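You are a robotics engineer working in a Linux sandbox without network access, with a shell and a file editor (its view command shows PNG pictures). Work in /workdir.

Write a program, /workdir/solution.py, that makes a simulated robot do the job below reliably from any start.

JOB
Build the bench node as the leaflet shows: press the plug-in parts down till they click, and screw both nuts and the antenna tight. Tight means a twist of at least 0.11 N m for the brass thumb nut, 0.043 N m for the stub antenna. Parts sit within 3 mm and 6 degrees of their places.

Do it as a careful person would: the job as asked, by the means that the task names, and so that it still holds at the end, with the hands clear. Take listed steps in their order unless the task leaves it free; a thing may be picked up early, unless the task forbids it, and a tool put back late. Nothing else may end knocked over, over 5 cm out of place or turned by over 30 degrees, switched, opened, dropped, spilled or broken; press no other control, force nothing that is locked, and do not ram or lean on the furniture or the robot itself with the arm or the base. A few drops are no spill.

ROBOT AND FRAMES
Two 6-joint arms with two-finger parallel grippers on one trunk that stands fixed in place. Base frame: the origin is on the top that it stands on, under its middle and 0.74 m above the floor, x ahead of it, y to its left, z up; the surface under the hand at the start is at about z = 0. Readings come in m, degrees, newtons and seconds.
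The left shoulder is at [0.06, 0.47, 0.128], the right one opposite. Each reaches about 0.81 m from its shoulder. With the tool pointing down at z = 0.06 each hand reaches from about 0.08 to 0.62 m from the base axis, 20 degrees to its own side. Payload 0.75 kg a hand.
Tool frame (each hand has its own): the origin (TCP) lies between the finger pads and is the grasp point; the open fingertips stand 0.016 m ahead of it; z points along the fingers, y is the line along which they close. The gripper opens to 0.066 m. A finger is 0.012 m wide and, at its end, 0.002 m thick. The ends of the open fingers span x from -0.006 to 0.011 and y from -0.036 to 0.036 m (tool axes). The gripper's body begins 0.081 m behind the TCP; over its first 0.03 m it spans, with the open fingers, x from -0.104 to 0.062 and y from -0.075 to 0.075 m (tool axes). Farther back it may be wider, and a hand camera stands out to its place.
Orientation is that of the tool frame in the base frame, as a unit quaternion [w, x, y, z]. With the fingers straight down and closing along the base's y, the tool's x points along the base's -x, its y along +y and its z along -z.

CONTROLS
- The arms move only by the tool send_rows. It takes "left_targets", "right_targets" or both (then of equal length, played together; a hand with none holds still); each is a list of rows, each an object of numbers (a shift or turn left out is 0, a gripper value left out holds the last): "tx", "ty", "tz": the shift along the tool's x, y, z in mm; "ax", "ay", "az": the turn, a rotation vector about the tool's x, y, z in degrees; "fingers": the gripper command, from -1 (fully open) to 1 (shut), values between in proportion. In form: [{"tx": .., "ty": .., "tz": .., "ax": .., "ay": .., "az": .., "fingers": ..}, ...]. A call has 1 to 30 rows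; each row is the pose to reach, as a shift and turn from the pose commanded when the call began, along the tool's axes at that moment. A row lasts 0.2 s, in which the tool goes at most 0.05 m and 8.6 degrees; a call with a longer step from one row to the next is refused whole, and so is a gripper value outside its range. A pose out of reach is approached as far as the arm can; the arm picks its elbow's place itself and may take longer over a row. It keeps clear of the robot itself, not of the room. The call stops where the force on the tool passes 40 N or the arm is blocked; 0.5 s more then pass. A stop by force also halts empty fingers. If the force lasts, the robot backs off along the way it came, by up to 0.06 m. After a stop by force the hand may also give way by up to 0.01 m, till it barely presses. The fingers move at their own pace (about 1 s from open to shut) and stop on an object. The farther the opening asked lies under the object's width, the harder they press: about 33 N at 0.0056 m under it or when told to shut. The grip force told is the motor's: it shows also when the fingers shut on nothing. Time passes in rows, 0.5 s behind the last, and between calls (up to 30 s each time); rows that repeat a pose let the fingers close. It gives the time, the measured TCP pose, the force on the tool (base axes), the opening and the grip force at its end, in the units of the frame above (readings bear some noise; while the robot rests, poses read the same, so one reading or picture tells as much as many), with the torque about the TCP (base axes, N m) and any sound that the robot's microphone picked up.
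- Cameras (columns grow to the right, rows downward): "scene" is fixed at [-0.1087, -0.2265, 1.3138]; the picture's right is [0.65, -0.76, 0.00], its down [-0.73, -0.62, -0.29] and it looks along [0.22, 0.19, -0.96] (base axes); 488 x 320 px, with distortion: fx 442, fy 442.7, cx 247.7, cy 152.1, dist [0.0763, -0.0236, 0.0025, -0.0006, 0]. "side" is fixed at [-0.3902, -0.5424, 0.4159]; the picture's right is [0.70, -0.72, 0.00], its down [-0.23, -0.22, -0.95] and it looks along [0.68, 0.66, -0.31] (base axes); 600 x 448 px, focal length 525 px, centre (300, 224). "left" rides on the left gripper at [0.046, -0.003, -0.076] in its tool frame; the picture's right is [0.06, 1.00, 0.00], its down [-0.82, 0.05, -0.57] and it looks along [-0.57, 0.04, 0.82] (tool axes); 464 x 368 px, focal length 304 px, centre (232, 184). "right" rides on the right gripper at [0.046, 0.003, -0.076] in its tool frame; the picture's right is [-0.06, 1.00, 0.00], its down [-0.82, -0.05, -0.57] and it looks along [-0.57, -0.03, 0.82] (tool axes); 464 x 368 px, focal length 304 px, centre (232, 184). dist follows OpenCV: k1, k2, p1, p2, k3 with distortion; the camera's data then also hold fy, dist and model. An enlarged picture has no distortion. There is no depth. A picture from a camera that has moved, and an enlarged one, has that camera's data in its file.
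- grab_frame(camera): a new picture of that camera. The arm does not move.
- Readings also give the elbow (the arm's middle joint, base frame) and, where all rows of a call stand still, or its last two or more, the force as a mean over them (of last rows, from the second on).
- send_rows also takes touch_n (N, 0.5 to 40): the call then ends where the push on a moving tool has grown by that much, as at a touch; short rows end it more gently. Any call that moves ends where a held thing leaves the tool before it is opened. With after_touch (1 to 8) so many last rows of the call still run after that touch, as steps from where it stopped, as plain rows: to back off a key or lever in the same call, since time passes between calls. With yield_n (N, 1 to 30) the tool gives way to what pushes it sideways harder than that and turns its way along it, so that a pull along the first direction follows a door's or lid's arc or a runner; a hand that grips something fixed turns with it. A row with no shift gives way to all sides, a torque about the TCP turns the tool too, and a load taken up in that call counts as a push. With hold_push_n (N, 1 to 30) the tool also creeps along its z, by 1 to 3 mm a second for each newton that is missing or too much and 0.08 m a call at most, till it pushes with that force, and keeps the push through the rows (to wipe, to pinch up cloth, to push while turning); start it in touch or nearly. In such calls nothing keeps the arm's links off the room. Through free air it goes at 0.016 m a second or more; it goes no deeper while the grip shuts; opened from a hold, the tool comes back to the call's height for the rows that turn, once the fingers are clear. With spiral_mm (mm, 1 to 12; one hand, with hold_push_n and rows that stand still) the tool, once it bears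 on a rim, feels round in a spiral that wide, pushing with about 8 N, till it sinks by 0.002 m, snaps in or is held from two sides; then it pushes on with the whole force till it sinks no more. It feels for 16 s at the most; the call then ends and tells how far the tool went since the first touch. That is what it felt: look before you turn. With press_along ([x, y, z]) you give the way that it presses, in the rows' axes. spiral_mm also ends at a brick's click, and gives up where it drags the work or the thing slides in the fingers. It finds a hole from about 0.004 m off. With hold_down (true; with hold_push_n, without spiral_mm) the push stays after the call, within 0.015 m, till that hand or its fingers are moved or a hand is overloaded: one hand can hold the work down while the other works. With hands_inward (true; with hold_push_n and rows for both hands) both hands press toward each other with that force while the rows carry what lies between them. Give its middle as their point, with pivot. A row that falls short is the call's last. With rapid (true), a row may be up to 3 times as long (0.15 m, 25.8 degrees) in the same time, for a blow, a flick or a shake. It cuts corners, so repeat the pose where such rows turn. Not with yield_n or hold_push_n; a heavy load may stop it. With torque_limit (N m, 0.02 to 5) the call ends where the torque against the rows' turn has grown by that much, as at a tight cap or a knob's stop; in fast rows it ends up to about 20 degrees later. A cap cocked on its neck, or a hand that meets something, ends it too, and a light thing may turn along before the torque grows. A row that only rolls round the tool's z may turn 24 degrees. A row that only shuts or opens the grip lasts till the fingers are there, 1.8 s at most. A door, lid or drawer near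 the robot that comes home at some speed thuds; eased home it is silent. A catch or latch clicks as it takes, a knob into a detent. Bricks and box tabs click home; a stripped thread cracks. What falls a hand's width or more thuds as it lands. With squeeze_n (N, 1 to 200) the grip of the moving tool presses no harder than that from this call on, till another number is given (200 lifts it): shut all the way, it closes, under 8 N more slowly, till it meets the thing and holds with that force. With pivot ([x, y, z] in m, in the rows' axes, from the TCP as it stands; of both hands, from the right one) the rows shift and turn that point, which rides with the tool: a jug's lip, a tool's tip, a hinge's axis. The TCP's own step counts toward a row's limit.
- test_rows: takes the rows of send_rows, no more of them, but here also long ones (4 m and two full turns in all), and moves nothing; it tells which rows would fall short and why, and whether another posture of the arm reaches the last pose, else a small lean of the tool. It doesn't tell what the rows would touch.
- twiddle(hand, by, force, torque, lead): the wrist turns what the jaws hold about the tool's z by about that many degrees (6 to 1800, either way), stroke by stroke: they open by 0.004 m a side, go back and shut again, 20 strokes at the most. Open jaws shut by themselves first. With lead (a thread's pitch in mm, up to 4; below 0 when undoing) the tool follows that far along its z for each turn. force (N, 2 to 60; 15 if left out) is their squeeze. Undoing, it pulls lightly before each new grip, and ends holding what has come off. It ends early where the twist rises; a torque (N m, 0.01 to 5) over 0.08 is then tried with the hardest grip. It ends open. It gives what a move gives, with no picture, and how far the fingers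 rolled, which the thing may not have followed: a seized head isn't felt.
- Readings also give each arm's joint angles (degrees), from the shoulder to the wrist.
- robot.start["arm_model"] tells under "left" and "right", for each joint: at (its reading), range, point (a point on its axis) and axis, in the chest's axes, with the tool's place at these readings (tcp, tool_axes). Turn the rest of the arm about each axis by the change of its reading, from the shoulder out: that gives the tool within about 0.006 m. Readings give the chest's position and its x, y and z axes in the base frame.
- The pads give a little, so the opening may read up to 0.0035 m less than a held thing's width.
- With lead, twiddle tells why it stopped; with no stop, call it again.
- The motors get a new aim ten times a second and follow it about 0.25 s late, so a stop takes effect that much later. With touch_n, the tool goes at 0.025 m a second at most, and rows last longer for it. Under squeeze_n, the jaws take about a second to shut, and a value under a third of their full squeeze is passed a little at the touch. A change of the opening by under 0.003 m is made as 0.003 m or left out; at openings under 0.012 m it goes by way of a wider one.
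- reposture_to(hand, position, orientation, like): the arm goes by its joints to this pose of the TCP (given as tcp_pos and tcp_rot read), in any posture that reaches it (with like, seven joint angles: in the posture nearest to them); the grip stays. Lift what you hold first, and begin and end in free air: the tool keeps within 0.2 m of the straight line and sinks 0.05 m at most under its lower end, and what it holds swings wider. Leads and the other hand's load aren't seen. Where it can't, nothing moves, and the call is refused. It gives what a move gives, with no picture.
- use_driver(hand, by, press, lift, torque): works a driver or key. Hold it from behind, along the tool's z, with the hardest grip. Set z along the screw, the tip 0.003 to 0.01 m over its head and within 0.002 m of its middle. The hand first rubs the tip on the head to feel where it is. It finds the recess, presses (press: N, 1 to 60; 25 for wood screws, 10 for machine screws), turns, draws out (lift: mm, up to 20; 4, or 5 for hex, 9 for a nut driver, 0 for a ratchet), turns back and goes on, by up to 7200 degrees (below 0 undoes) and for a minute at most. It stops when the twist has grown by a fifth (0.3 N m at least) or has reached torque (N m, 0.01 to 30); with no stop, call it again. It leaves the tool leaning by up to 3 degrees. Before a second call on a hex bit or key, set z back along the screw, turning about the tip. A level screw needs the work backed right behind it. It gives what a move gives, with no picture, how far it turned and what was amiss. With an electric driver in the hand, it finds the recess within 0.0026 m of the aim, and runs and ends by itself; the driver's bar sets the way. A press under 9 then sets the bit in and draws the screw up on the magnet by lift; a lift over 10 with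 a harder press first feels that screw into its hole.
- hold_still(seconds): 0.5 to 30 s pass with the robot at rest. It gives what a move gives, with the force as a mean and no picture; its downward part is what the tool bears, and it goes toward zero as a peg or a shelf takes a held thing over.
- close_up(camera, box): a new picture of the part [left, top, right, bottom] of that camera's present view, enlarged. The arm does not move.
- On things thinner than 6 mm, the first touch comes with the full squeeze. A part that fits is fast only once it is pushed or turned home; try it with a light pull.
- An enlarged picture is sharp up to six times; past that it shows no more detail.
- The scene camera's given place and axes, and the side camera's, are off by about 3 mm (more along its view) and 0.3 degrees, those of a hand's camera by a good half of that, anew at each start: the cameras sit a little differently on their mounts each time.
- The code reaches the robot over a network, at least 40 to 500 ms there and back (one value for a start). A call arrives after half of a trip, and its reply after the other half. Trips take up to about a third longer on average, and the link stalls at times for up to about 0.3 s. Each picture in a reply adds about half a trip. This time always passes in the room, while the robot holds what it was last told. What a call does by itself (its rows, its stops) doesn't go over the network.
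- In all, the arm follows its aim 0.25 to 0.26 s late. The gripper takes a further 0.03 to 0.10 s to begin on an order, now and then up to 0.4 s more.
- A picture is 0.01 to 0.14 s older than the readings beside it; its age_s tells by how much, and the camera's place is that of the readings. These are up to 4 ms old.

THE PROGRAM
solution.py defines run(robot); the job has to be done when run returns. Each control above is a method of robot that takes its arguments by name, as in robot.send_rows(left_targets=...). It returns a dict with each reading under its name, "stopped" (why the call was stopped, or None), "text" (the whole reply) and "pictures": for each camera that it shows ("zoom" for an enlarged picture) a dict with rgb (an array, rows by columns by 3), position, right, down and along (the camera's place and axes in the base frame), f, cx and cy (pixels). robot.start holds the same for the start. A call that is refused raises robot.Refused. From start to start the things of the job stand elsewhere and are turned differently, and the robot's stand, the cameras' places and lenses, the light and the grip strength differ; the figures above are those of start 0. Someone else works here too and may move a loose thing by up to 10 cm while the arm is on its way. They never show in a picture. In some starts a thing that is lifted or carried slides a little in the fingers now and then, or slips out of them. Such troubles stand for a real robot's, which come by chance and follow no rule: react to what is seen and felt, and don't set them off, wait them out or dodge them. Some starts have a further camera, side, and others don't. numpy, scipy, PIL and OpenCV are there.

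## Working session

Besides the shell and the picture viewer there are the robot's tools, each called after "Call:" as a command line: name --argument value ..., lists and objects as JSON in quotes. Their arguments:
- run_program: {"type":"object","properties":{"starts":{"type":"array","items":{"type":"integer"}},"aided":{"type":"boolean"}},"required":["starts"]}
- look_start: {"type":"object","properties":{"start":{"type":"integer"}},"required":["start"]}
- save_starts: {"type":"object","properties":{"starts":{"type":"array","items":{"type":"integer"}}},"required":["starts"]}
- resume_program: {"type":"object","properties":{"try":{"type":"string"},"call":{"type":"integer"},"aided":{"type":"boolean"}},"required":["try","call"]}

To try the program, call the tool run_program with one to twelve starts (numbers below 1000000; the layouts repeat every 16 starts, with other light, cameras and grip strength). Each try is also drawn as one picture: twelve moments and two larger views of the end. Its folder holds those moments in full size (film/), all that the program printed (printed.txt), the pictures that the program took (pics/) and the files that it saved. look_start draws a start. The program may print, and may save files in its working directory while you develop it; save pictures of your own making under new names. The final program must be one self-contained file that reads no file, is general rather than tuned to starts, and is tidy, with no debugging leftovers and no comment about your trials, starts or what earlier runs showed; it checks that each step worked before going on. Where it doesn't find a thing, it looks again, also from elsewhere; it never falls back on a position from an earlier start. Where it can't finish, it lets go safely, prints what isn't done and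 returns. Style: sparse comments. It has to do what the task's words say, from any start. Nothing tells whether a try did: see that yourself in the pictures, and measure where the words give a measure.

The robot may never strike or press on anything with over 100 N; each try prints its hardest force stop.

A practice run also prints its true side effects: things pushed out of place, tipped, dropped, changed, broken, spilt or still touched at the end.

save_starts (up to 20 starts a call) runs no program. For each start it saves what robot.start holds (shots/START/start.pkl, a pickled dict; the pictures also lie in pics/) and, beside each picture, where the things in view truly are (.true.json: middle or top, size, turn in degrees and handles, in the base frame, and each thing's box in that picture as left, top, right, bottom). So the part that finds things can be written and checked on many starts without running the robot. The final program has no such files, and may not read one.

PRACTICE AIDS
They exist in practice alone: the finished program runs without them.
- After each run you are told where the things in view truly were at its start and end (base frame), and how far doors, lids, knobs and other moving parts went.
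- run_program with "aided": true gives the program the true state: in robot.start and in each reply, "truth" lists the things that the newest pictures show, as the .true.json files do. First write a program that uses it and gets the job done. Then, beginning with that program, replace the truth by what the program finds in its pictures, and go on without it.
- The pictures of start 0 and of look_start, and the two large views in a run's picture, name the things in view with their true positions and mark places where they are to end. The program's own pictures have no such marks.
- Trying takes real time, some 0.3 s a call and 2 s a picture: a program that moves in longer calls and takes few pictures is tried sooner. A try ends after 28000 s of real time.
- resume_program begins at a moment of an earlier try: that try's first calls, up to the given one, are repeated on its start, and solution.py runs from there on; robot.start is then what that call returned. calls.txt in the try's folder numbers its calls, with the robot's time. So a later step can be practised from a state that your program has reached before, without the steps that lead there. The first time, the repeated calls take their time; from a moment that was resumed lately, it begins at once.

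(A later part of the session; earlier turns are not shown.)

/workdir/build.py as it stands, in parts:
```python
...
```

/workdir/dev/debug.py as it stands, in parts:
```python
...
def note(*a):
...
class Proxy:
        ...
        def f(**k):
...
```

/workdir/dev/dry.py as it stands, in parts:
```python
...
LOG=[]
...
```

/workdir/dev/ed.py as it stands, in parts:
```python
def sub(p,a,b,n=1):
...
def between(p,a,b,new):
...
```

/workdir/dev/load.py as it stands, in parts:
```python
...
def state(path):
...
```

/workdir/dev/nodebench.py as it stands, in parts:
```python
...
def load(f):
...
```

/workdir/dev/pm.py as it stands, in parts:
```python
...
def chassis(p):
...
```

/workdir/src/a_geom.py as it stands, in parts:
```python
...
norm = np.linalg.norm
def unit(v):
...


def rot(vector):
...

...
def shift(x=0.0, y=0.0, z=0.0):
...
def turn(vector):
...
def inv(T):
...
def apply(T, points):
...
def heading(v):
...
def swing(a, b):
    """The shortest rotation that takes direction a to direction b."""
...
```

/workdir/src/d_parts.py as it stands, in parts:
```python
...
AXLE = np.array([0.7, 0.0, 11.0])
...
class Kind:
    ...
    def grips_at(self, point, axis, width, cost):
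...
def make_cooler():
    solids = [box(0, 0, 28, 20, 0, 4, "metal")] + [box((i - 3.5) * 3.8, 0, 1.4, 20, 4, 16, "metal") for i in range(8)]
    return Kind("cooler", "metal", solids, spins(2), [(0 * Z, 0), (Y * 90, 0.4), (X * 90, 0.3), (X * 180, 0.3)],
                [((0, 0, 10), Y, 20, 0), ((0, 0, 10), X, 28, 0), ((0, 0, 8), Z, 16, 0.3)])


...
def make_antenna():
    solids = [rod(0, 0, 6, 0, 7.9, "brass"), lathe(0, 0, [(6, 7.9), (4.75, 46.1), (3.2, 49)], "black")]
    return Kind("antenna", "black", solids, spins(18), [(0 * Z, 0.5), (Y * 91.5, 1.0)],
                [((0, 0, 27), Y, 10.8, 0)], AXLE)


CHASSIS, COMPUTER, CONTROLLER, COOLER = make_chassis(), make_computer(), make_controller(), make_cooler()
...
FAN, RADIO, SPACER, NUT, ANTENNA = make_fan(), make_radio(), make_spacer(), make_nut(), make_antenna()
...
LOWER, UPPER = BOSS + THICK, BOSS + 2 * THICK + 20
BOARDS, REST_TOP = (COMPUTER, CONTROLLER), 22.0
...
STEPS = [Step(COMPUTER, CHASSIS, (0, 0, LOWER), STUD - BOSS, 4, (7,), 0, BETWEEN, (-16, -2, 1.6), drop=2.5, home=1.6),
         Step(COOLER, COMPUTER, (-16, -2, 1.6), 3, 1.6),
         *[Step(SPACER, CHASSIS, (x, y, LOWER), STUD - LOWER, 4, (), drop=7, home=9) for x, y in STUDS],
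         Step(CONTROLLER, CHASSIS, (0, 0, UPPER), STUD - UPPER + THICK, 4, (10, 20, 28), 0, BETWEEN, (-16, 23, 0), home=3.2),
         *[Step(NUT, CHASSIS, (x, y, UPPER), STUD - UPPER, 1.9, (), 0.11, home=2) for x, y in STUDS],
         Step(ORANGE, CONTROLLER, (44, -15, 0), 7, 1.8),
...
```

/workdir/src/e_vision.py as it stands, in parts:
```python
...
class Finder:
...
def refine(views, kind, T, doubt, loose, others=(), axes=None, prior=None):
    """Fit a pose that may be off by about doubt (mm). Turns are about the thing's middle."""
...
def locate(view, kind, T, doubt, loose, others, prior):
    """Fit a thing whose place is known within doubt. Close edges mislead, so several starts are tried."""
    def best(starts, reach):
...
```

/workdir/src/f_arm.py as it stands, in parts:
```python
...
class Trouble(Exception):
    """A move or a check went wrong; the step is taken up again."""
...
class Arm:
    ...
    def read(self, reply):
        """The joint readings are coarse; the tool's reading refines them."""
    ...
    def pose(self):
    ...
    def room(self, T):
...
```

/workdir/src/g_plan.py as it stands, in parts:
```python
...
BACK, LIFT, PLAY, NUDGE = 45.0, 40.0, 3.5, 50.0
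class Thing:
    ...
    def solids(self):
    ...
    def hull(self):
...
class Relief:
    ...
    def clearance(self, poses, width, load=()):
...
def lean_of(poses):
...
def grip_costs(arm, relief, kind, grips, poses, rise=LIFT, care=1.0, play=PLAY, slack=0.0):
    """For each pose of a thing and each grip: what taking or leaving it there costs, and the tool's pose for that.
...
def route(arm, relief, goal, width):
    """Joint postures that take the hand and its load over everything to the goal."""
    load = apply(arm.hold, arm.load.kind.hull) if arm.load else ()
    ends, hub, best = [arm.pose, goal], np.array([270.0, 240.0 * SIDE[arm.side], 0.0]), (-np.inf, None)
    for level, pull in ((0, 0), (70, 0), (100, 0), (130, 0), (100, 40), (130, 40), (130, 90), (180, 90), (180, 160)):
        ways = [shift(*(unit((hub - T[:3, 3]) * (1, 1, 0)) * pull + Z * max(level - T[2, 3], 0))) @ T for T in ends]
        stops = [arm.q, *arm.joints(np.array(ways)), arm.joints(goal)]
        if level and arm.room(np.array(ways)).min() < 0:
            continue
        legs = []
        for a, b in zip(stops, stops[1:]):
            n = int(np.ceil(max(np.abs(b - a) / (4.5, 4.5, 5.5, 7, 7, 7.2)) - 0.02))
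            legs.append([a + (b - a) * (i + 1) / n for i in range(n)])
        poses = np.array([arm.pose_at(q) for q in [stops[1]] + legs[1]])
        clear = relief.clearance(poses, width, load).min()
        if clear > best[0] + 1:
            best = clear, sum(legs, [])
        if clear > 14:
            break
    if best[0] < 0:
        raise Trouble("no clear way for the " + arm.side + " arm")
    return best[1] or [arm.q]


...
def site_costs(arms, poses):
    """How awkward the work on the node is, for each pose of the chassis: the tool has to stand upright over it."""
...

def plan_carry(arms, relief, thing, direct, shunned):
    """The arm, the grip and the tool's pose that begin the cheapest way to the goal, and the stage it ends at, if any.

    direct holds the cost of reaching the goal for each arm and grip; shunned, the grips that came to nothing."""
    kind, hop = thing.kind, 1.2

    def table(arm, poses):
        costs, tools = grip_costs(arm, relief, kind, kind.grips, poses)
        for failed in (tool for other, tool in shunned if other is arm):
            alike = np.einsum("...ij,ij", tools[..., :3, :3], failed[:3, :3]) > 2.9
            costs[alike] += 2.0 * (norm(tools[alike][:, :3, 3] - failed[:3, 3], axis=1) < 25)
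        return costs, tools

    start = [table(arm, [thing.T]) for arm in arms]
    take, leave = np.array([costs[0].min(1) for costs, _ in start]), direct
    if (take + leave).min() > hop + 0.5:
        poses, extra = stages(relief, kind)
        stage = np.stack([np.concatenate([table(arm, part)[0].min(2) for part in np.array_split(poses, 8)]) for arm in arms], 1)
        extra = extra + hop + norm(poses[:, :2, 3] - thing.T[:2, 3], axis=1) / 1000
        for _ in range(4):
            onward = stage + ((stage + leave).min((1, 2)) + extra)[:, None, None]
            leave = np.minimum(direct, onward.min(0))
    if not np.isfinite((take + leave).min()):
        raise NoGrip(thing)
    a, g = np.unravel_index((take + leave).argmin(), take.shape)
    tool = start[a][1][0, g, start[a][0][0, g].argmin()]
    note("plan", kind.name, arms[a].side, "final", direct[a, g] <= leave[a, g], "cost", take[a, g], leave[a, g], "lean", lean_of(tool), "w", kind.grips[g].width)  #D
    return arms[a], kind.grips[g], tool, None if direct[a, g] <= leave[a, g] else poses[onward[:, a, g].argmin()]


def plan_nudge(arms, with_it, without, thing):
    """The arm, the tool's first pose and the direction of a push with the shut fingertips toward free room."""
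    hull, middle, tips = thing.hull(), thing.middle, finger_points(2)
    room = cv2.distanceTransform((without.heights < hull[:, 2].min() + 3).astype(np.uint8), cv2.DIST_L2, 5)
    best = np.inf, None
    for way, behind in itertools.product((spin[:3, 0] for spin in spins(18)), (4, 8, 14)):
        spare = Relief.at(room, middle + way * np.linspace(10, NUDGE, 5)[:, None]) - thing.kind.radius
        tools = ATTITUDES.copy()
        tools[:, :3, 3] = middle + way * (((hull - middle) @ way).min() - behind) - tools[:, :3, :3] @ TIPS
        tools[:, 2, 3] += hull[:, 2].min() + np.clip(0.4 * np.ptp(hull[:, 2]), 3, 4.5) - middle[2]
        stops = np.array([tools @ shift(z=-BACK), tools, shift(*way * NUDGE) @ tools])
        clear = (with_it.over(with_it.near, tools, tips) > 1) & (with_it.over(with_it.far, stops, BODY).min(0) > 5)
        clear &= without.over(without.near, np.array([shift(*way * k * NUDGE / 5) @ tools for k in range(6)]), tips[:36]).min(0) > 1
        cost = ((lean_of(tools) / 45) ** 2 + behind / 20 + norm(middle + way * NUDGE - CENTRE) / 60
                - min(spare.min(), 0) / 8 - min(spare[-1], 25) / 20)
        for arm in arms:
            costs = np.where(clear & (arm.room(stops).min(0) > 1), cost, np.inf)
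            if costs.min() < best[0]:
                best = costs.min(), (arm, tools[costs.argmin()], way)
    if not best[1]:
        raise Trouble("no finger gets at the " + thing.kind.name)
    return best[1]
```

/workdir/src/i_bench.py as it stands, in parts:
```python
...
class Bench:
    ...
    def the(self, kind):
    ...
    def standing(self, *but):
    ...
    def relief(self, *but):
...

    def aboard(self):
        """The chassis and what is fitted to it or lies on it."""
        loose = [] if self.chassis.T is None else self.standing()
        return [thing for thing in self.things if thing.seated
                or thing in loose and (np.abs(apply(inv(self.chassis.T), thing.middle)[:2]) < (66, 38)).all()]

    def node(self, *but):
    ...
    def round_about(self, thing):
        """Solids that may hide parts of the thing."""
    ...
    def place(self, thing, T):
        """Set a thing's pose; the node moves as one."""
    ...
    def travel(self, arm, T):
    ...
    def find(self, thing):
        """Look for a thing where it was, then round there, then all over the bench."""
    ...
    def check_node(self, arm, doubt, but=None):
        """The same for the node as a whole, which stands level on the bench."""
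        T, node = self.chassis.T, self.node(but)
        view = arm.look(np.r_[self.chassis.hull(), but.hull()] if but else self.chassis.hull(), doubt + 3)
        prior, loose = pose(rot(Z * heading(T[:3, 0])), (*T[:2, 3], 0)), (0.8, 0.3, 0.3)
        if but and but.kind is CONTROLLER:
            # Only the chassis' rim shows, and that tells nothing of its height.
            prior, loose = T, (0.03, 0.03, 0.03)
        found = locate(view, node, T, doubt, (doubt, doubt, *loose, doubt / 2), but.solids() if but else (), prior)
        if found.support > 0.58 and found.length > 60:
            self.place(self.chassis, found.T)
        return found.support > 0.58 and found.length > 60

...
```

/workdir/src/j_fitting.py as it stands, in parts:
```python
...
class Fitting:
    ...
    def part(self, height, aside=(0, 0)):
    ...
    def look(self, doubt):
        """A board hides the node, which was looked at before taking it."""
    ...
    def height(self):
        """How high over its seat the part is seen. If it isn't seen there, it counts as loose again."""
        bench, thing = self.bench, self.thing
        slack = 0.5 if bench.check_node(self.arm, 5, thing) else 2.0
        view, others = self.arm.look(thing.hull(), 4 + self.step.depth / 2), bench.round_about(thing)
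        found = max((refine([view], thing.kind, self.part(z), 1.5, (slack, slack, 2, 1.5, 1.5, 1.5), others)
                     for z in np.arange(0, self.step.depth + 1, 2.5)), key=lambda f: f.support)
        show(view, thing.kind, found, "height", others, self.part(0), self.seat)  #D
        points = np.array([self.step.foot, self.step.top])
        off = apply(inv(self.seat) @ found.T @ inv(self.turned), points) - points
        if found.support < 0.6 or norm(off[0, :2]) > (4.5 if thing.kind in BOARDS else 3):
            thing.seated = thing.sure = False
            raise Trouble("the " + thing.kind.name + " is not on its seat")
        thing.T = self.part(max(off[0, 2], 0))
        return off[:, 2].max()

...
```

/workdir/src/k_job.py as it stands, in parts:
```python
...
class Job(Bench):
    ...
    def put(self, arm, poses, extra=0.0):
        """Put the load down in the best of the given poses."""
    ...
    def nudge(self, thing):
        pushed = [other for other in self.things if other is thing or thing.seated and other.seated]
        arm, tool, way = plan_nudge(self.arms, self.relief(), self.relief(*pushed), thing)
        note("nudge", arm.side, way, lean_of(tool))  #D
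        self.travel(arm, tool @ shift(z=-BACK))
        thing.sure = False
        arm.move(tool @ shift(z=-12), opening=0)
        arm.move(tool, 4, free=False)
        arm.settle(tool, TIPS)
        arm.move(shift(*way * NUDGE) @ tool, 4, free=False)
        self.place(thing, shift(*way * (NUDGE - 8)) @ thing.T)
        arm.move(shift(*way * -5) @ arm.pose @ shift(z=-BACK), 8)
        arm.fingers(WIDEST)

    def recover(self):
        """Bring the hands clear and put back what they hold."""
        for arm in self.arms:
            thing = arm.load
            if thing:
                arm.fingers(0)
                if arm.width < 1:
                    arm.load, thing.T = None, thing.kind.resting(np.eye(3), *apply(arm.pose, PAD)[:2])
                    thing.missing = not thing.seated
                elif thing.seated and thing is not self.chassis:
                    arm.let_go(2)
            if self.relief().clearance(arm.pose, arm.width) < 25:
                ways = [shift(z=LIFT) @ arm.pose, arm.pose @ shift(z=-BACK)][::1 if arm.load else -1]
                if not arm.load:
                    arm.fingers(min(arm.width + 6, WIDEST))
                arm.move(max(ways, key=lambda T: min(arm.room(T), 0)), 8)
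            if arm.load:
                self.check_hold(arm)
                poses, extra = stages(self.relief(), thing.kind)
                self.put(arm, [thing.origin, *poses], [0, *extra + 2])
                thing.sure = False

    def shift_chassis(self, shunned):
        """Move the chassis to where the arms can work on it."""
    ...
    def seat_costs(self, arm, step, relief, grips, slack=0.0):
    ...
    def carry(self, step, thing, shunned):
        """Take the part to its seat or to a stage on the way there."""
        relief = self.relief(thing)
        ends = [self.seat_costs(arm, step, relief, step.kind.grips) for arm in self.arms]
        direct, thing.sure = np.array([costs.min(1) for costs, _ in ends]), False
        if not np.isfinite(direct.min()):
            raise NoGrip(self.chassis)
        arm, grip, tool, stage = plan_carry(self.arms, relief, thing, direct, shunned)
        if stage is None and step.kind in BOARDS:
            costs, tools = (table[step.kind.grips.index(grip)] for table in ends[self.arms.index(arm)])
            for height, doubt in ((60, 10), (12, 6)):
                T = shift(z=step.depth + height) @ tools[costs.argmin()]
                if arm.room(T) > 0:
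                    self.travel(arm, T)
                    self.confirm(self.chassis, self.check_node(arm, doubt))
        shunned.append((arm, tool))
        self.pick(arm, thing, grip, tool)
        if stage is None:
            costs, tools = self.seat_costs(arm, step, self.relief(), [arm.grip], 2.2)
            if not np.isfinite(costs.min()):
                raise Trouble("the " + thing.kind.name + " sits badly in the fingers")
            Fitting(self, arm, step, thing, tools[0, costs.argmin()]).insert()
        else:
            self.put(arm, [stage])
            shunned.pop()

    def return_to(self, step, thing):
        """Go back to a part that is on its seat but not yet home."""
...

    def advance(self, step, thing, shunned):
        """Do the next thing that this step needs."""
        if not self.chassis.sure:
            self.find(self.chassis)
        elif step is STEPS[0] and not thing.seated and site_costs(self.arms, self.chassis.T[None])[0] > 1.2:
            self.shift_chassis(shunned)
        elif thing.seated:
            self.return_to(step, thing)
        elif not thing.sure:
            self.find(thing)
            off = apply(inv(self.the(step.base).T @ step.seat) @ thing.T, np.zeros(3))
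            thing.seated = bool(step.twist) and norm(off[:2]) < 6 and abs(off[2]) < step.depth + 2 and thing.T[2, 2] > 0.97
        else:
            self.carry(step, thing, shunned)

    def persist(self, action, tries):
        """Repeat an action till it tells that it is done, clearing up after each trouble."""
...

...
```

```bash
cd /workdir; cat dev/ed.py; cat > /tmp/e.py <<'E'
exec(open('/workdir/dev/ed.py').read())
sub('i_bench.py','''    def aboard(self):
        """The chassis and what is fitted to it or lies on it."""
        loose = [] if self.chassis.T is None else self.standing()
        return [thing for thing in self.things if thing.seated
                or thing in loose and (np.abs(apply(inv(self.chassis.T), thing.middle)[:2]) < (66, 38)).all()]
''','''    def over_node(self, point):
        return self.chassis.T is not None and (np.abs(apply(inv(self.chassis.T), point)[:2]) < (66, 38)).all()

    def aboard(self):
        """The chassis and what is fitted to it or lies on it."""
        return [thing for thing in self.things if thing.seated or thing in self.standing() and self.over_node(thing.middle)]
''')
sub('i_bench.py','''        prior, loose = pose(rot(Z * heading(T[:3, 0])), (*T[:2, 3], 0)), (0.8, 0.3, 0.3)
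        if but and but.kind is CONTROLLER:
            # Only the chassis' rim shows, and that tells nothing of its height.
            prior, loose = T, (0.03, 0.03, 0.03)
        found = locate(view, node, T, doubt, (doubt, doubt, *loose, doubt / 2), but.solids() if but else (), prior)
''','''        prior = pose(rot(Z * heading(T[:3, 0])), (*T[:2, 3], 0))
        found = locate(view, node, T, doubt, (doubt, doubt, 0.8, 0.3, 0.3, doubt / 2), but.solids() if but else (), prior)
''')
sub('j_fitting.py','''        bench, thing = self.bench, self.thing
        slack = 0.5 if bench.check_node(self.arm, 5, thing) else 2.0
        view, others = self.arm.look(thing.hull(), 4 + self.step.depth / 2), bench.round_about(thing)
        found = max((refine([view], thing.kind, self.part(z), 1.5, (slack, slack, 2, 1.5, 1.5, 1.5), others)
                     for z in np.arange(0, self.step.depth + 1, 2.5)), key=lambda f: f.support)
''','''        bench, thing = self.bench, self.thing
        node_seen = thing.kind is not CONTROLLER and bench.check_node(self.arm, 5, thing)
        view, others = self.arm.look(thing.hull(), 4 + self.step.depth / 2), bench.round_about(thing)
        found = max((refine([view], thing.kind, T, 1.5, (0.5, 0.5, 2, 1.5, 1.5, 1.5), others) if node_seen
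                     else locate(view, thing.kind, T, 4, (2, 2, 2, 1.5, 1.5, 1.5), others, T)
                     for T in map(self.part, np.arange(0, self.step.depth + 1, 2.5))), key=lambda f: f.support)
''')
sub('k_job.py','''        pushed = [other for other in self.things if other is thing or thing.seated and other.seated]
        arm, tool, way = plan_nudge(self.arms, self.relief(), self.relief(*pushed), thing)
        note("nudge", arm.side, way, lean_of(tool))  #D
        self.travel(arm, tool @ shift(z=-BACK))
        thing.sure = False
''','''        """Push a thing into the open or, if no finger gets at it, the node away from it."""
        pushed = self.aboard() if thing is self.chassis else [thing]
        plan = plan_nudge(self.arms, self.relief(), self.relief(*pushed), thing)
        if plan is None and thing is self.chassis:
            raise Trouble("the fingers find no room to work")
        if plan is None:
            return self.nudge(self.chassis)
        arm, tool, way = plan
        note("nudge", thing.kind.name, arm.side, way, lean_of(tool))  #D
        self.travel(arm, tool @ shift(z=-BACK))
        thing.sure = self.chassis.sure = False
''')
sub('g_plan.py','''    if not best[1]:
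        raise Trouble("no finger gets at the " + thing.kind.name)
    return best[1]''','''    return best[1]''')
sub('g_plan.py','''the direction of a push with the shut fingertips toward free room."""''','''the direction of a push with the shut fingertips toward free room, if there is one."""''')
sub('k_job.py','''        """Bring the hands clear and put back what they hold."""
        for arm in self.arms:
''','''        """Bring the hands clear and put back what they hold."""
        cover = self.the(CONTROLLER)
        if cover.seated and not cover.fast:
            cover.seated = cover.sure = False
        for arm in self.arms:
''')
sub('k_job.py','''            if self.relief().clearance(arm.pose, arm.width) < 25:
''','''            if self.relief().clearance(arm.pose, arm.width) < 25:
                self.chassis.sure = False
''')
sub('k_job.py','''                self.put(arm, [thing.origin, *poses], [0, *extra + 2])
''','''                self.put(arm, [thing.origin, *poses], [np.inf if self.over_node(thing.origin[:3, 3]) else 0, *extra + 2])
''')
sub('k_job.py','''        arm, grip, tool, stage = plan_carry(self.arms, relief, thing, direct, shunned)
        if stage is None and step.kind in BOARDS:
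''','''        hides_node = step.kind in BOARDS and thing in self.aboard()
        arm, grip, tool, stage = plan_carry(self.arms, relief, thing, direct, shunned, hides_node)
        if stage is None and step.kind in BOARDS:
''')
sub('g_plan.py','''def plan_carry(arms, relief, thing, direct, shunned):''','''def plan_carry(arms, relief, thing, direct, shunned, must_stage=False):''')
sub('g_plan.py','''    if (take + leave).min() > hop + 0.5:
''','''    if must_stage or (take + leave).min() > hop + 0.5:
''')
sub('g_plan.py','''            leave = np.minimum(direct, onward.min(0))
''','''            leave = np.minimum(direct, onward.min(0))
        if must_stage:
            leave, direct = onward.min(0), direct + np.inf
''')
between('k_job.py','''        if not self.chassis.sure:
            self.find(self.chassis)
''','''    def persist(''','''        if not (thing.sure or thing.seated):
            self.find(thing)
        elif not self.chassis.sure:
            self.find(self.chassis)
        elif thing.seated or self.threaded(step, thing):
            thing.seated = True
            self.return_to(step, thing)
        elif step is STEPS[0] and site_costs(self.arms, self.chassis.T[None])[0] > 1.2:
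            self.shift_chassis(shunned)
        else:
            self.carry(step, thing, shunned)

''')
sub('k_job.py','''    def advance(self, step, thing, shunned):''','''    def threaded(self, step, thing):
        """Whether a round part stands on its stud."""
        off = apply(inv(self.the(step.base).T @ step.seat), thing.middle) - thing.kind.middle
        upright = (thing.T @ thing.kind.symmetry)[:, 2, 2].max() > 0.97
        return thing.kind.round and upright and norm(off[:2]) < 6 and abs(off[2]) < step.depth + 2

    def advance(self, step, thing, shunned):''')
sub('d_parts.py','''[((0, 0, 10), Y, 20, 0), ((0, 0, 10), X, 28, 0), ((0, 0, 8), Z, 16, 0.3)])''','''[((0, 0, 10), Y, 20, 0), ((0, 0, 10), X, 28, 0), ((0, 0, 8), Z, 16, 0.3), ((9, 0, 10), Y, 20, 2)])''')
sub('d_parts.py','''[((0, 0, 27), Y, 10.8, 0)], AXLE)''','''[((0, 0, 27), Y, 10.8, 0), ((0, 0, 42), Y, 9.8, 2), ((0, 0, 11), Y, 11.8, 2), ((0, 0, 24.5), Z, 49, 2)], AXLE)''')
E
python3 /tmp/e.py; sed -n '/def threaded/,/def persist/p' src/k_job.py; cat dev/dry2.py; cat dev/debug.py
```

```text
def sub(p,a,b,n=1):
    p='/workdir/src/'+p; s=open(p).read(); assert s.count(a)>=1,(p,a); open(p,'w').write(s.replace(a,b) if n==0 else s.replace(a,b,n))
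def between(p,a,b,new):
    p='/workdir/src/'+p; s=open(p).read(); i=s.index(a); j=s.index(b,i+1) if b else len(s); open(p,'w').write(s[:i]+new+s[j:])
    def threaded(self, step, thing):
        """Whether a round part stands on its stud."""
        off = apply(inv(self.the(step.base).T @ step.seat), thing.middle) - thing.kind.middle
        upright = (thing.T @ thing.kind.symmetry)[:, 2, 2].max() > 0.97
        return thing.kind.round and upright and norm(off[:2]) < 6 and abs(off[2]) < step.depth + 2

    def advance(self, step, thing, shunned):
        """Do the next thing that this step needs."""
        if not (thing.sure or thing.seated):
            self.find(thing)
        elif not self.chassis.sure:
            self.find(self.chassis)
        elif thing.seated or self.threaded(step, thing):
            thing.seated = True
            self.return_to(step, thing)
        elif step is STEPS[0] and site_costs(self.arms, self.chassis.T[None])[0] > 1.2:
            self.shift_chassis(shunned)
        else:
            self.carry(step, thing, shunned)

    def persist(self, action, tries):
exec(open('/workdir/dev/dry.py').read().split("if __name__")[0])
mode=sys.argv[1]
for arg in sys.argv[2:]:
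    n,seed=map(int,arg.split(':')); job,rng=make(n,seed); out=[]; t0=time.time()
    for step in STEPS:
        thing=next(t for t in job.things if t.kind is step.kind and not t.fast); LOG.clear(); sh=[]
        relief=job.relief(thing); k=thing.kind
        if mode!='none' and not (k is COMPUTER and mode=='move'):
          for _ in range(100):
            if mode=='move':
                at=thing.middle+rot(Z*rng.uniform(0,360))@X*rng.uniform(30,100); R=rot(Z*rng.uniform(-40,40))@thing.T[:3,:3]
            else:
                at=thing.middle+(job.chassis.middle-thing.middle)*rng.uniform(0,1)+rng.normal(0,30,3); R=rot(Z*rng.uniform(0,360))@k.lies[rng.integers(len(k.lies))][0]
            T=k.resting(R,*at[:2]); m=np.zeros(GRID_SIZE,np.float32); paint_on(m,apply(T,k.hull),1)
            if 30<at[0]<470 and (relief.heights*grown(m,8 if mode=='move' else 1)).max()==0: thing.T=T; break
        try:
            for _ in range(14):
                adv(job,step,thing,sh)
                if thing.fast: break
            else: raise Trouble('loops')
            pl=[l for l in LOG if l[0] in('plan','drag')]
            out.append(''.join('D' if l[0]=='drag' else l[2][0].upper() if l[1]=='chassis' else l[2][0] for l in pl))
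        except Trouble as e:
            out.append(f'{step.kind.name[:4]}:FAIL({str(e)[:9]}) at {thing.middle.round()} up {thing.T[2,:3].round(1)}')
            for a in job.arms: a.load=None
            thing.T=job.the(step.base).T@step.seat; thing.seated=thing.fast=True
    print(arg,f'{time.time()-t0:.0f}s',job.chassis.T[:2,3].round(),' '.join(out),flush=True)
import pickle,time,re,os,traceback,resource
class Enough(BaseException): pass
np.set_printoptions(precision=2,suppress=True,linewidth=250)
_LOG=open('log.txt','w'); _N=[0]; _S={'calls':0,'time':0,'truth':{}}
os.makedirs('dbg',exist_ok=True)
def note(*a):
    _LOG.write(f"[{_S['calls']} {_S['time']:.0f}s c{time.process_time():.0f}] "+' '.join(f'{x:.2f}' if isinstance(x,(float,np.floating)) else str(x) for x in a)+'\n'); _LOG.flush()
def sounds(text):
    return ' | '.join(l for l in text.split('\n') if not re.match(r'(time|left_|right_|chest|(left|right) joints allow|stops so far)',l))
def _save(im,tag):
    _N[0]+=1; cv2.imwrite(f'dbg/{_N[0]:03d}_{tag}.jpg',im,[cv2.IMWRITE_JPEG_QUALITY,88]); return _N[0]
def show(view,kind,found,tag,others=(),before=None,axes=None):
    im=np.ascontiguousarray(view.rgb[...,::-1]).astype(np.uint8)
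    for u in view.edges(kind.solids,found.T,others,5)[1]: cv2.circle(im,(int(u[0]*16),int(u[1]*16)),10,(255,0,255),-1,cv2.LINE_AA,4)
    cv2.putText(im,f'{found.support:.2f} {found.score:.2f}',(3,360),0,.5,(0,255,255))
    n=_save(im,tag); extra=()
    if before is not None:
        A=np.eye(3) if axes is None else axes[:3,:3].T
        extra=('d',A@(apply(found.T,kind.middle)-apply(before,kind.middle)),A@rotvec(found.T@inv(before)))
    note(f'#{n}',tag,kind.name,'sup',found.support,'len',int(found.length),*extra)
def snapshot(arm,tag):
    _save(np.ascontiguousarray(arm.snap((100,30,364,240))[0]['rgb'][...,::-1]),tag)
class Proxy:
    def __init__(s,r): s.r=r; s.start=r.start; s.Refused=r.Refused; s.keep(r.start)
    def keep(s,r):
        _S['time']=r.get('time',_S['time'])
        for t in r.get('truth',[]) or []: _S['truth'][(t['name'],tuple(t['centre']))]=t
    def __getattr__(s,n):
        def f(**k):
            if _S['time']>CAP: raise Enough()
            r=getattr(s.r,n)(**k); _S['calls']+=1; s.keep(r)
            if n not in('close_up','grab_frame','test_rows') and sounds(r['text']).strip(): note('  reply',n,sounds(r['text']))
            return r
        return f
ALLKINDS=[k for k in list(globals().values()) if isinstance(k,Kind)]
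class _P(pickle.Pickler):
    def persistent_id(s,o):
        if isinstance(o,Kind): return o.name
        if isinstance(o,Proxy): return 'robot'
        if isinstance(o,type) and o.__name__ in('Job','Arm','Thing','Friction'): return 'class '+o.__name__
def checkpoint(job,tag):
    job.arms[0].robot.hold_still(seconds=0.5)
    g=job.ground; job.ground=cv2.imencode('.png',np.clip(g,0,65535).astype(np.uint16))[1]
    with open(f'state_{tag}.pkl','wb') as f: _P(f).dump((job,_S['calls']))
def restore(robot,path):
    px=Proxy(robot)
    class U(pickle.Unpickler):
        def persistent_load(s,i):
            return px if i=='robot' else globals()[i[6:]] if i.startswith('class ') else next(k for k in ALLKINDS if k.name==i)
    job,_S['calls']=U(open(path,'rb')).load(); job.ground=cv2.imdecode(job.ground,-1).astype(np.float32); return job
_TR=open('trace.txt','w')
def trace(arm,start,goal,way):
    _TR.write(f"{_S['calls']} {arm.side[0]} q {arm.q.round()} d {goal-start} way {np.round(way).astype(int)} err {arm.q-goal} mm {(arm.pose@shift(*PAD)-arm.pose_at(goal)@shift(*PAD))[:3,3]} st {arm.friction.state[6:]}\n"); _TR.flush()
os.makedirs('nodes',exist_ok=True)
def keep_node(job,v):
    with open(f'nodes/{_N[0]+1:03d}.pkl','wb') as f: pickle.dump(dict(png=cv2.imencode('.png',v.rgb.astype(np.uint8))[1],f=v.f,cx=v.centre[0]+.5,cy=v.centre[1]+.5,T=v.T,bench=v.bench,blockers=[b.corners for b in v.blockers],things=[(t.kind.name,t.T) for t in job.things if t.seated]),f)
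```

```bash
cd /workdir; cat dev/dry.py; cat > /tmp/t1.py <<'E'
exec(open('/workdir/dev/load.py').read())
import time
def note(*a): sys.stdout.write(' '.join(map(str,a))+'\n')
import sys
def plan(job,step,thing):
    relief=job.relief(thing); t=time.time()
    ends=[job.seat_costs(arm,step,relief,step.kind.grips) for arm in job.arms]
    direct=np.array([c.min(1) for c,_ in ends])
    try:
        r=plan_carry(job.arms,relief,thing,direct,[]); note('grip',r[1].point,r[1].width,time.time()-t)
    except NoGrip:
        note('nogrip', plan_nudge(job.arms,job.relief(),job.relief(thing),thing), plan_nudge(job.arms,job.relief(),job.relief(*job.aboard()),job.chassis))
job=state('/workdir/runs/029_start33/state_11.pkl'); a=job.the(ANTENNA)
for m,d in (([266.61,-143.18,52.51],17),([266.5,-142.68,53.71],12),([266.58,-142.93,54.18],18)):
    jack=apply(job.the(CONTROLLER).T,(-45,20,12)); ax=unit((np.array(m)-jack)*(1,1,0)); note(jack,ax)
    R=swing(Z,ax*np.cos(np.radians(d))+Z*np.sin(np.radians(d))); a.T=pose(R,np.array(m)-R@ANTENNA.middle); plan(job,STEPS[11],a)
job=state('/workdir/runs/029_start40/state_1.pkl'); c=job.the(COOLER)
c.T=job.chassis.T@shift(18,-4,LOWER+1.3)@turn(Z*3); note(c.middle); plan(job,STEPS[1],c)
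job=state('/workdir/runs/029_start40/state_9.pkl'); r=job.the(RADIO); note(r.middle,job.chassis.T[:3,3])
r.T=shift(-8.9,6,0)@r.T@turn(Z*23); plan(job,STEPS[9],r)
E
python3 /tmp/t1.py
```

```text
import sys,time
exec(open('/workdir/dev/load.py').read())
ALL={k.name:k for k in list(globals().values()) if isinstance(k,Kind)}
LOG=[]
def note(*a): LOG.append(a)
def print_(*a): __builtins__.print(*a)
class DryFit:
    def __init__(s,job,arm,step,thing,tool): s.a=job,arm,step,thing,tool
    def insert(s):
        job,arm,step,thing,tool=s.a
        job.travel(arm,shift(z=step.depth+20)@tool); arm.q=arm.joints(tool@shift(z=-BACK)); arm.load=None
        thing.T=job.the(step.base).T@step.seat; thing.seated=thing.fast=True
Fitting=DryFit
def dry_follow(arm,path,*a,**k): arm.q=path[-1]
Arm.follow=dry_follow
class Dry(Job):
    def pick(s,arm,thing,grip,tool):
        s.travel(arm,tool@shift(z=-BACK)); arm.load,arm.hold,arm.width=thing,inv(tool)@thing.T,grip.width-1; arm.q=arm.joints(shift(z=LIFT)@tool)
    def put(s,arm,poses,extra=0.0):
        thing=arm.load
        costs,tools=grip_costs(arm,s.relief(),thing.kind,[arm.grip],poses,slack=2.0); costs=costs+np.reshape(extra,(-1,1,1))
        if not np.isfinite(costs.min()): raise Trouble('cannot put')
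        tool=tools.reshape(-1,4,4)[costs.argmin()]; s.travel(arm,shift(z=LIFT)@tool); thing.T=tool@arm.hold; arm.load=None; arm.width=WIDEST; arm.q=arm.joints(tool@shift(z=-BACK))
    def nudge(s,thing):
        arm,tool,way=plan_nudge(s.arms,s.relief(),s.relief(*[o for o in s.things if o is thing or thing.seated and o.seated]),thing); s.travel(arm,tool@shift(z=-BACK)); s.place(thing,shift(*way*44)@thing.T); LOG.append(('drag',))
    def check_node(s,*a): return True
    def find(s,t): t.sure=True
def adv(job,step,thing,sh):
    try: job.advance(step,thing,sh)
    except NoGrip as e: job.nudge(e.thing)
def make(n,seed):
    rng=np.random.default_rng(seed); job=state('runs/024_start2/state_0.pkl'); job.__class__=Dry
    things,ground=pickle.load(open(f'layouts/{n}.pkl','rb')); S=shift(*rng.normal(0,4,2)*(seed>0))
    job.things=[Thing(ALL[k],S@T) for k,T in things]; job.ground=np.maximum(FIXTURES,ground); job.chassis=job.the(CHASSIS); job.chassis.seated=True
    for t in job.things: t.sure=True
    for a in job.arms: a.owed=np.zeros(6)
    for a in job.arms: a.offsets=rng.normal(0,1,6)*OFFSET_DOUBT[:6]*0.7*(seed>0)
    return job,rng
if __name__=='__main__':
  for arg in sys.argv[1:]:
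    n,seed=map(int,arg.split(':')); job,rng=make(n,seed); out=[]; t0=time.time()
    for step in STEPS:
        thing=next(t for t in job.things if t.kind is step.kind and not t.fast); LOG.clear(); sh=[]
        try:
            for k in range(7):
                adv(job,step,thing,sh)
                if thing.fast: break
            else: raise Trouble('loops')
            pl=[l for l in LOG if l[0]=='plan']
            out.append(f"{step.kind.name[:4]}:"+''.join(l[2][0].upper() if l[1]=='chassis' else l[2][0] for l in pl)+f"{max(l[6] for l in pl):.1f}/{pl[-1][7]:.1f}")
        except Trouble as e:
            out.append(f'{step.kind.name[:4]}:FAIL({e}) at {thing.middle.round()}')
            for a in job.arms: a.load=None
            thing.T=job.the(step.base).T@step.seat; thing.seated=thing.fast=True
    print(arg,f'{time.time()-t0:.0f}s',job.chassis.T[:2,3].round(),' '.join(out),flush=True)
[ 241.13 -146.77   48.7 ] [0.99 0.14 0.  ]
plan antenna right final False cost 3.1710256304666813 4.286522318473193 lean 43.39185608695066 w 9.8
grip [ 0.  0. 42.] 9.8 2.195927858352661
[ 241.13 -146.77   48.7 ] [0.99 0.16 0.  ]
plan antenna right final False cost 3.134748239064149 4.539576425755458 lean 41.165761441563184 w 9.8
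grip [ 0.  0. 42.] 9.8 2.1950931549072266
[ 241.13 -146.77   48.7 ] [0.99 0.15 0.  ]
plan antenna right final False cost 2.643529932957736 4.5395653055285194 lean 35.150780282649244 w 9.8
grip [ 0.  0. 42.] 9.8 2.2112042903900146
[ 225.48 -105.48   23.76]
nogrip (<__main__.Arm object at 0x7fc34206cb90>, array([[   0.86,    0.43,    0.28,  193.85],
       [   0.31,   -0.87,    0.38, -112.61],
       [   0.41,   -0.24,   -0.88,   32.84],
       [   0.  ,    0.  ,    0.  ,    1.  ]]), array([1., 0., 0.])) (<__main__.Arm object at 0x7fc34206cb90>, array([[ -1.  ,   0.  ,   0.  , 220.37],
       [  0.  ,   1.  ,   0.  , -10.23],
       [  0.  ,   0.  ,  -1.  ,  19.81],
       [  0.  ,   0.  ,   0.  ,   1.  ]]), array([ 0.17, -0.98,  0.  ]))
[143.27 -70.16   8.52] [177.17 -98.93  -0.93]
nogrip None (<__main__.Arm object at 0x7fc35b038050>, array([[  -0.98,    0.  ,   -0.21,  117.17],
       [   0.  ,    1.  ,    0.  , -123.21],
       [   0.21,    0.  ,   -0.98,   17.83],
       [   0.  ,    0.  ,    0.  ,    1.  ]]), array([0.94, 0.34, 0.  ]))
```

```bash
cd /workdir; cat > /tmp/t2.py <<'E'
exec(open('/tmp/t1.py').read().split("job=state")[0])
job=state('/workdir/runs/029_start40/state_1.pkl'); c=job.the(COOLER); base=[g for g in COOLER.grips if g.cost<1]
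for pin in ((6,10),(9,10),(11,10),(9,13),(11,13),(6,13),(0,13)):
    COOLER.grips=base+list(COOLER.grips_at((pin[0],0,pin[1]),Y,20,2)); out=[]
    for x,y,a in ((18,-4,3),(17,-8,0),(17,0,0),(17,4,5),(16,-3,90),(22,-3,85),(16,8,90)):
        c.T=job.chassis.T@shift(x,y,LOWER+1.3)@turn(Z*a); r=job.relief(c)
        out.append(min(grip_costs(arm,r,COOLER,COOLER.grips,[c.T])[0].min() for arm in job.arms))
    note(pin,np.array(out))
E
python3 /tmp/t2.py
```

```text
(6, 10) [2.56  inf 0.02 0.    inf  inf 0.01]
(9, 10) [ inf  inf 0.02 0.    inf  inf 0.01]
(11, 10) [ inf  inf 0.02 0.    inf  inf 0.01]
(9, 13) [ inf 2.57 0.02 0.   2.38  inf 0.01]
(11, 13) [ inf  inf 0.02 0.   2.38  inf 0.01]
(6, 13) [2.11 2.65 0.02 0.   2.38  inf 0.01]
(0, 13) [ inf  inf 0.02 0.   2.38  inf 0.01]
```

```bash
cd /workdir; cat > /tmp/e.py <<'E'
exec(open('/workdir/dev/ed.py').read())
sub('d_parts.py','((9, 0, 10), Y, 20, 2)','((6, 0, 13), Y, 20, 2)')
s=open('/workdir/dev/dry.py').read()
i=s.index("    def nudge(s,thing):"); j=s.index("    def check_node")
s=s[:i]+'''    def nudge(s,thing):
        plan=plan_nudge(s.arms,s.relief(),s.relief(*(s.aboard() if thing is s.chassis else [thing])),thing)
        if plan is None and thing is s.chassis: raise Trouble('no room')
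        if plan is None: return s.nudge(s.chassis)
        arm,tool,way=plan; s.travel(arm,tool@shift(z=-BACK)); s.place(thing,shift(*way*44)@thing.T); LOG.append(('drag',))
'''+s[j:]
open('/workdir/dev/dry.py','w').write(s)
E
python3 /tmp/e.py; (timeout 560 python3 dev/dry2.py drop 0:1 1:1 2:1 3:1 4:1 5:1 6:1 7:1 > /tmp/a.txt 2>&1 &  timeout 560 python3 dev/dry2.py move 8:2 9:2 10:2 11:2 12:2 13:2 14:2 15:2 > /tmp/b.txt 2>&1; wait); cat /tmp/a.txt /tmp/b.txt
```

```text
0:1 33s [194. 266.] comp:FAIL(loops) at [ 67. 176.  52.] up [-1.  0.  0.] lrl ll ll l l lll lll rl lll rl lll
1:1 26s [258. -93.] rr rr lr rrr r rr rlr rrr rr rrr r rrr
2:1 16s [257. -30.] l lll rr rr l r rrr rrr rrr rr r r
3:1 18s [ 200. -165.] Rl rr r rrr r rr rrr rr lr r rr rr
4:1 20s [227. -74.] r rr rr rr r rrr rrr llr rr rrr rr r
5:1 17s [225. -31.] l ll rrr rr l rr rr rrr rr rrr lrr r
6:1 17s [ 215. -130.] r rrr rr rr lr rlr r r r rrrr r rrr
7:1 10s [ 185. -165.] Rr lrr r r r rr lr rr lr lr rr r
8:2 8s [231. -92.] r lr r r l r rr Drr rrr r r r
9:2 4s [267. -50.] l r r r l r r rr rrr r r r
10:2 5s [ 395. -322.] r r r r r lr r rr rr r rr r
11:2 10s [ 170. -180.] Rr r r r r r rrr rr rr r r r
12:2 8s [ 245. -330.] Rr r r r r r r rr rrr r r r
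13:2 10s [ 275. -315.] Rr lr r rr lr r r rrr rr r rr r
14:2 6s [211. -88.] lr l r r lr r lr rr rrr rr r r
15:2 4s [260. -30.] Rl l r r l r r rrr rr r r r
```

```bash
cd /workdir; sed "s/else: raise Trouble('loops')/else: print_(LOG); raise Trouble('loops')/; s/    for step in STEPS:/    for step in STEPS[:1]:/" dev/dry2.py | sed 's/print_(LOG)/sys.stdout.write(str(LOG))/' > /tmp/d2.py; python3 /tmp/d2.py drop 0:1 | cut -c1-1500; cat src/h_sight.py
```

```text
[('drag',), ('drag',), ('drag',), ('drag',), ('drag',), ('drag',), ('drag',)]0:1 8s [194. 266.] comp:FAIL(loops) at [ 67. 176.  52.] up [-1.  0.  0.]
# ---------------------------------------------------------------- calibration

TIP = shift(z=16)
OFFSET_DOUBT = np.array([1.5, 1.0, 1.0, 4.0, 4.0, 4.0, 0.2, 0.2, 0.1])


def calibrate_eye(arm, enough):
    """Find the camera's true place on the hand from the open fingertips in its picture."""
    picture, _, width = arm.snap(np.tile(arm.camera["rgb"].shape[1::-1], 2) * (0.2, 0.1, 0.8, 0.7))
    view, fingers = View(picture, arm.eye, arm.bench), moved(finger_solids(width), inv(TIP))
    found = max((fit([view], fingers, shift(*start) @ TIP, (24, 16, 10, 6, 4, 3, 3), loose=(2, 2, 3, 0.2, 0.2, 0.2), prior=TIP)
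                 for start in itertools.product((-2, 2), (-1.5, 1.5), (-3, 3))), key=lambda f: f.support)
    note("eye", arm.side, found.support, found.T[:3, 3] - TIP[:3, 3], rotvec(found.T))  #D
    if found.support > enough:
        arm.eye, arm.lean = TIP @ inv(found.T) @ arm.eye, np.zeros(3)
    return found.support > enough


def adjust_offsets(arms, sightings, board):
    """Joint offsets, turns of the cameras about the fingertips and a level pose of the board that fit all sightings."""
    stiff = np.diag(1 / np.r_[OFFSET_DOUBT, OFFSET_DOUBT, 1e3, 1e3, 1e3] ** 2)
    slack = np.diag(np.square([0.3, 0.3, 0.4, 0.25, 0.25, 0.06]))
    for width in (1e5, 1e4, 300, 40, 15, 15):
        H, misfits = stiff.copy(), []
        g = -stiff @ np.r_[arms[0].offsets, arms[0].lean, arms[1].offsets, arms[1].lean, 0, 0, 0]
        for arm, q, seen, spread in sightings:
            tool = arm.pose_at(q)
            T, tip = tool @ arm.eye @ seen, tool @ TIP
            miss = np.r_[board[:3, 3] - T[:3, 3], rotvec(board @ inv(T))]
            J, k = np.zeros((6, 21)), 9 * arms.index(arm)
            J[:, k:k + 6], J[:, 18:] = jacobian(arm.side, q + arm.offsets, T[:3, 3]), -np.eye(6)[:, [0, 1, 5]]
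            J[:, k + 6:k + 9] = np.r_[np.radians(np.cross(tip[:3, :3].T, T[:3, 3] - tip[:3, 3])).T, tip[:3, :3]]
            W = np.linalg.inv(spread + slack)
            misfits.append(miss @ W @ miss)
            W /= 1 + misfits[-1] / width
            H, g = H + J.T @ W @ J, g + J.T @ W @ miss
        step = np.linalg.solve(H, g)
        for arm, own in zip(arms, step[:18].reshape(2, 9)):
            arm.offsets, arm.lean = arm.offsets + own[:6], arm.lean + own[6:]
            arm.eye = TIP @ turn(own[6:]) @ inv(TIP) @ arm.eye
        board = shift(*step[18:20]) @ board @ turn(Z * step[20])
    note('   misfits', np.array(misfits), [np.square(np.r_[a.offsets, a.lean] / OFFSET_DOUBT).sum().round(1) for a in arms])  #D
    return board, np.median(misfits)
```

```bash
cd /workdir; python3 build.py main cap=3600 && python3 -c "import ast;ast.parse(open('solution.py').read())"
```

```text
(no output)
```

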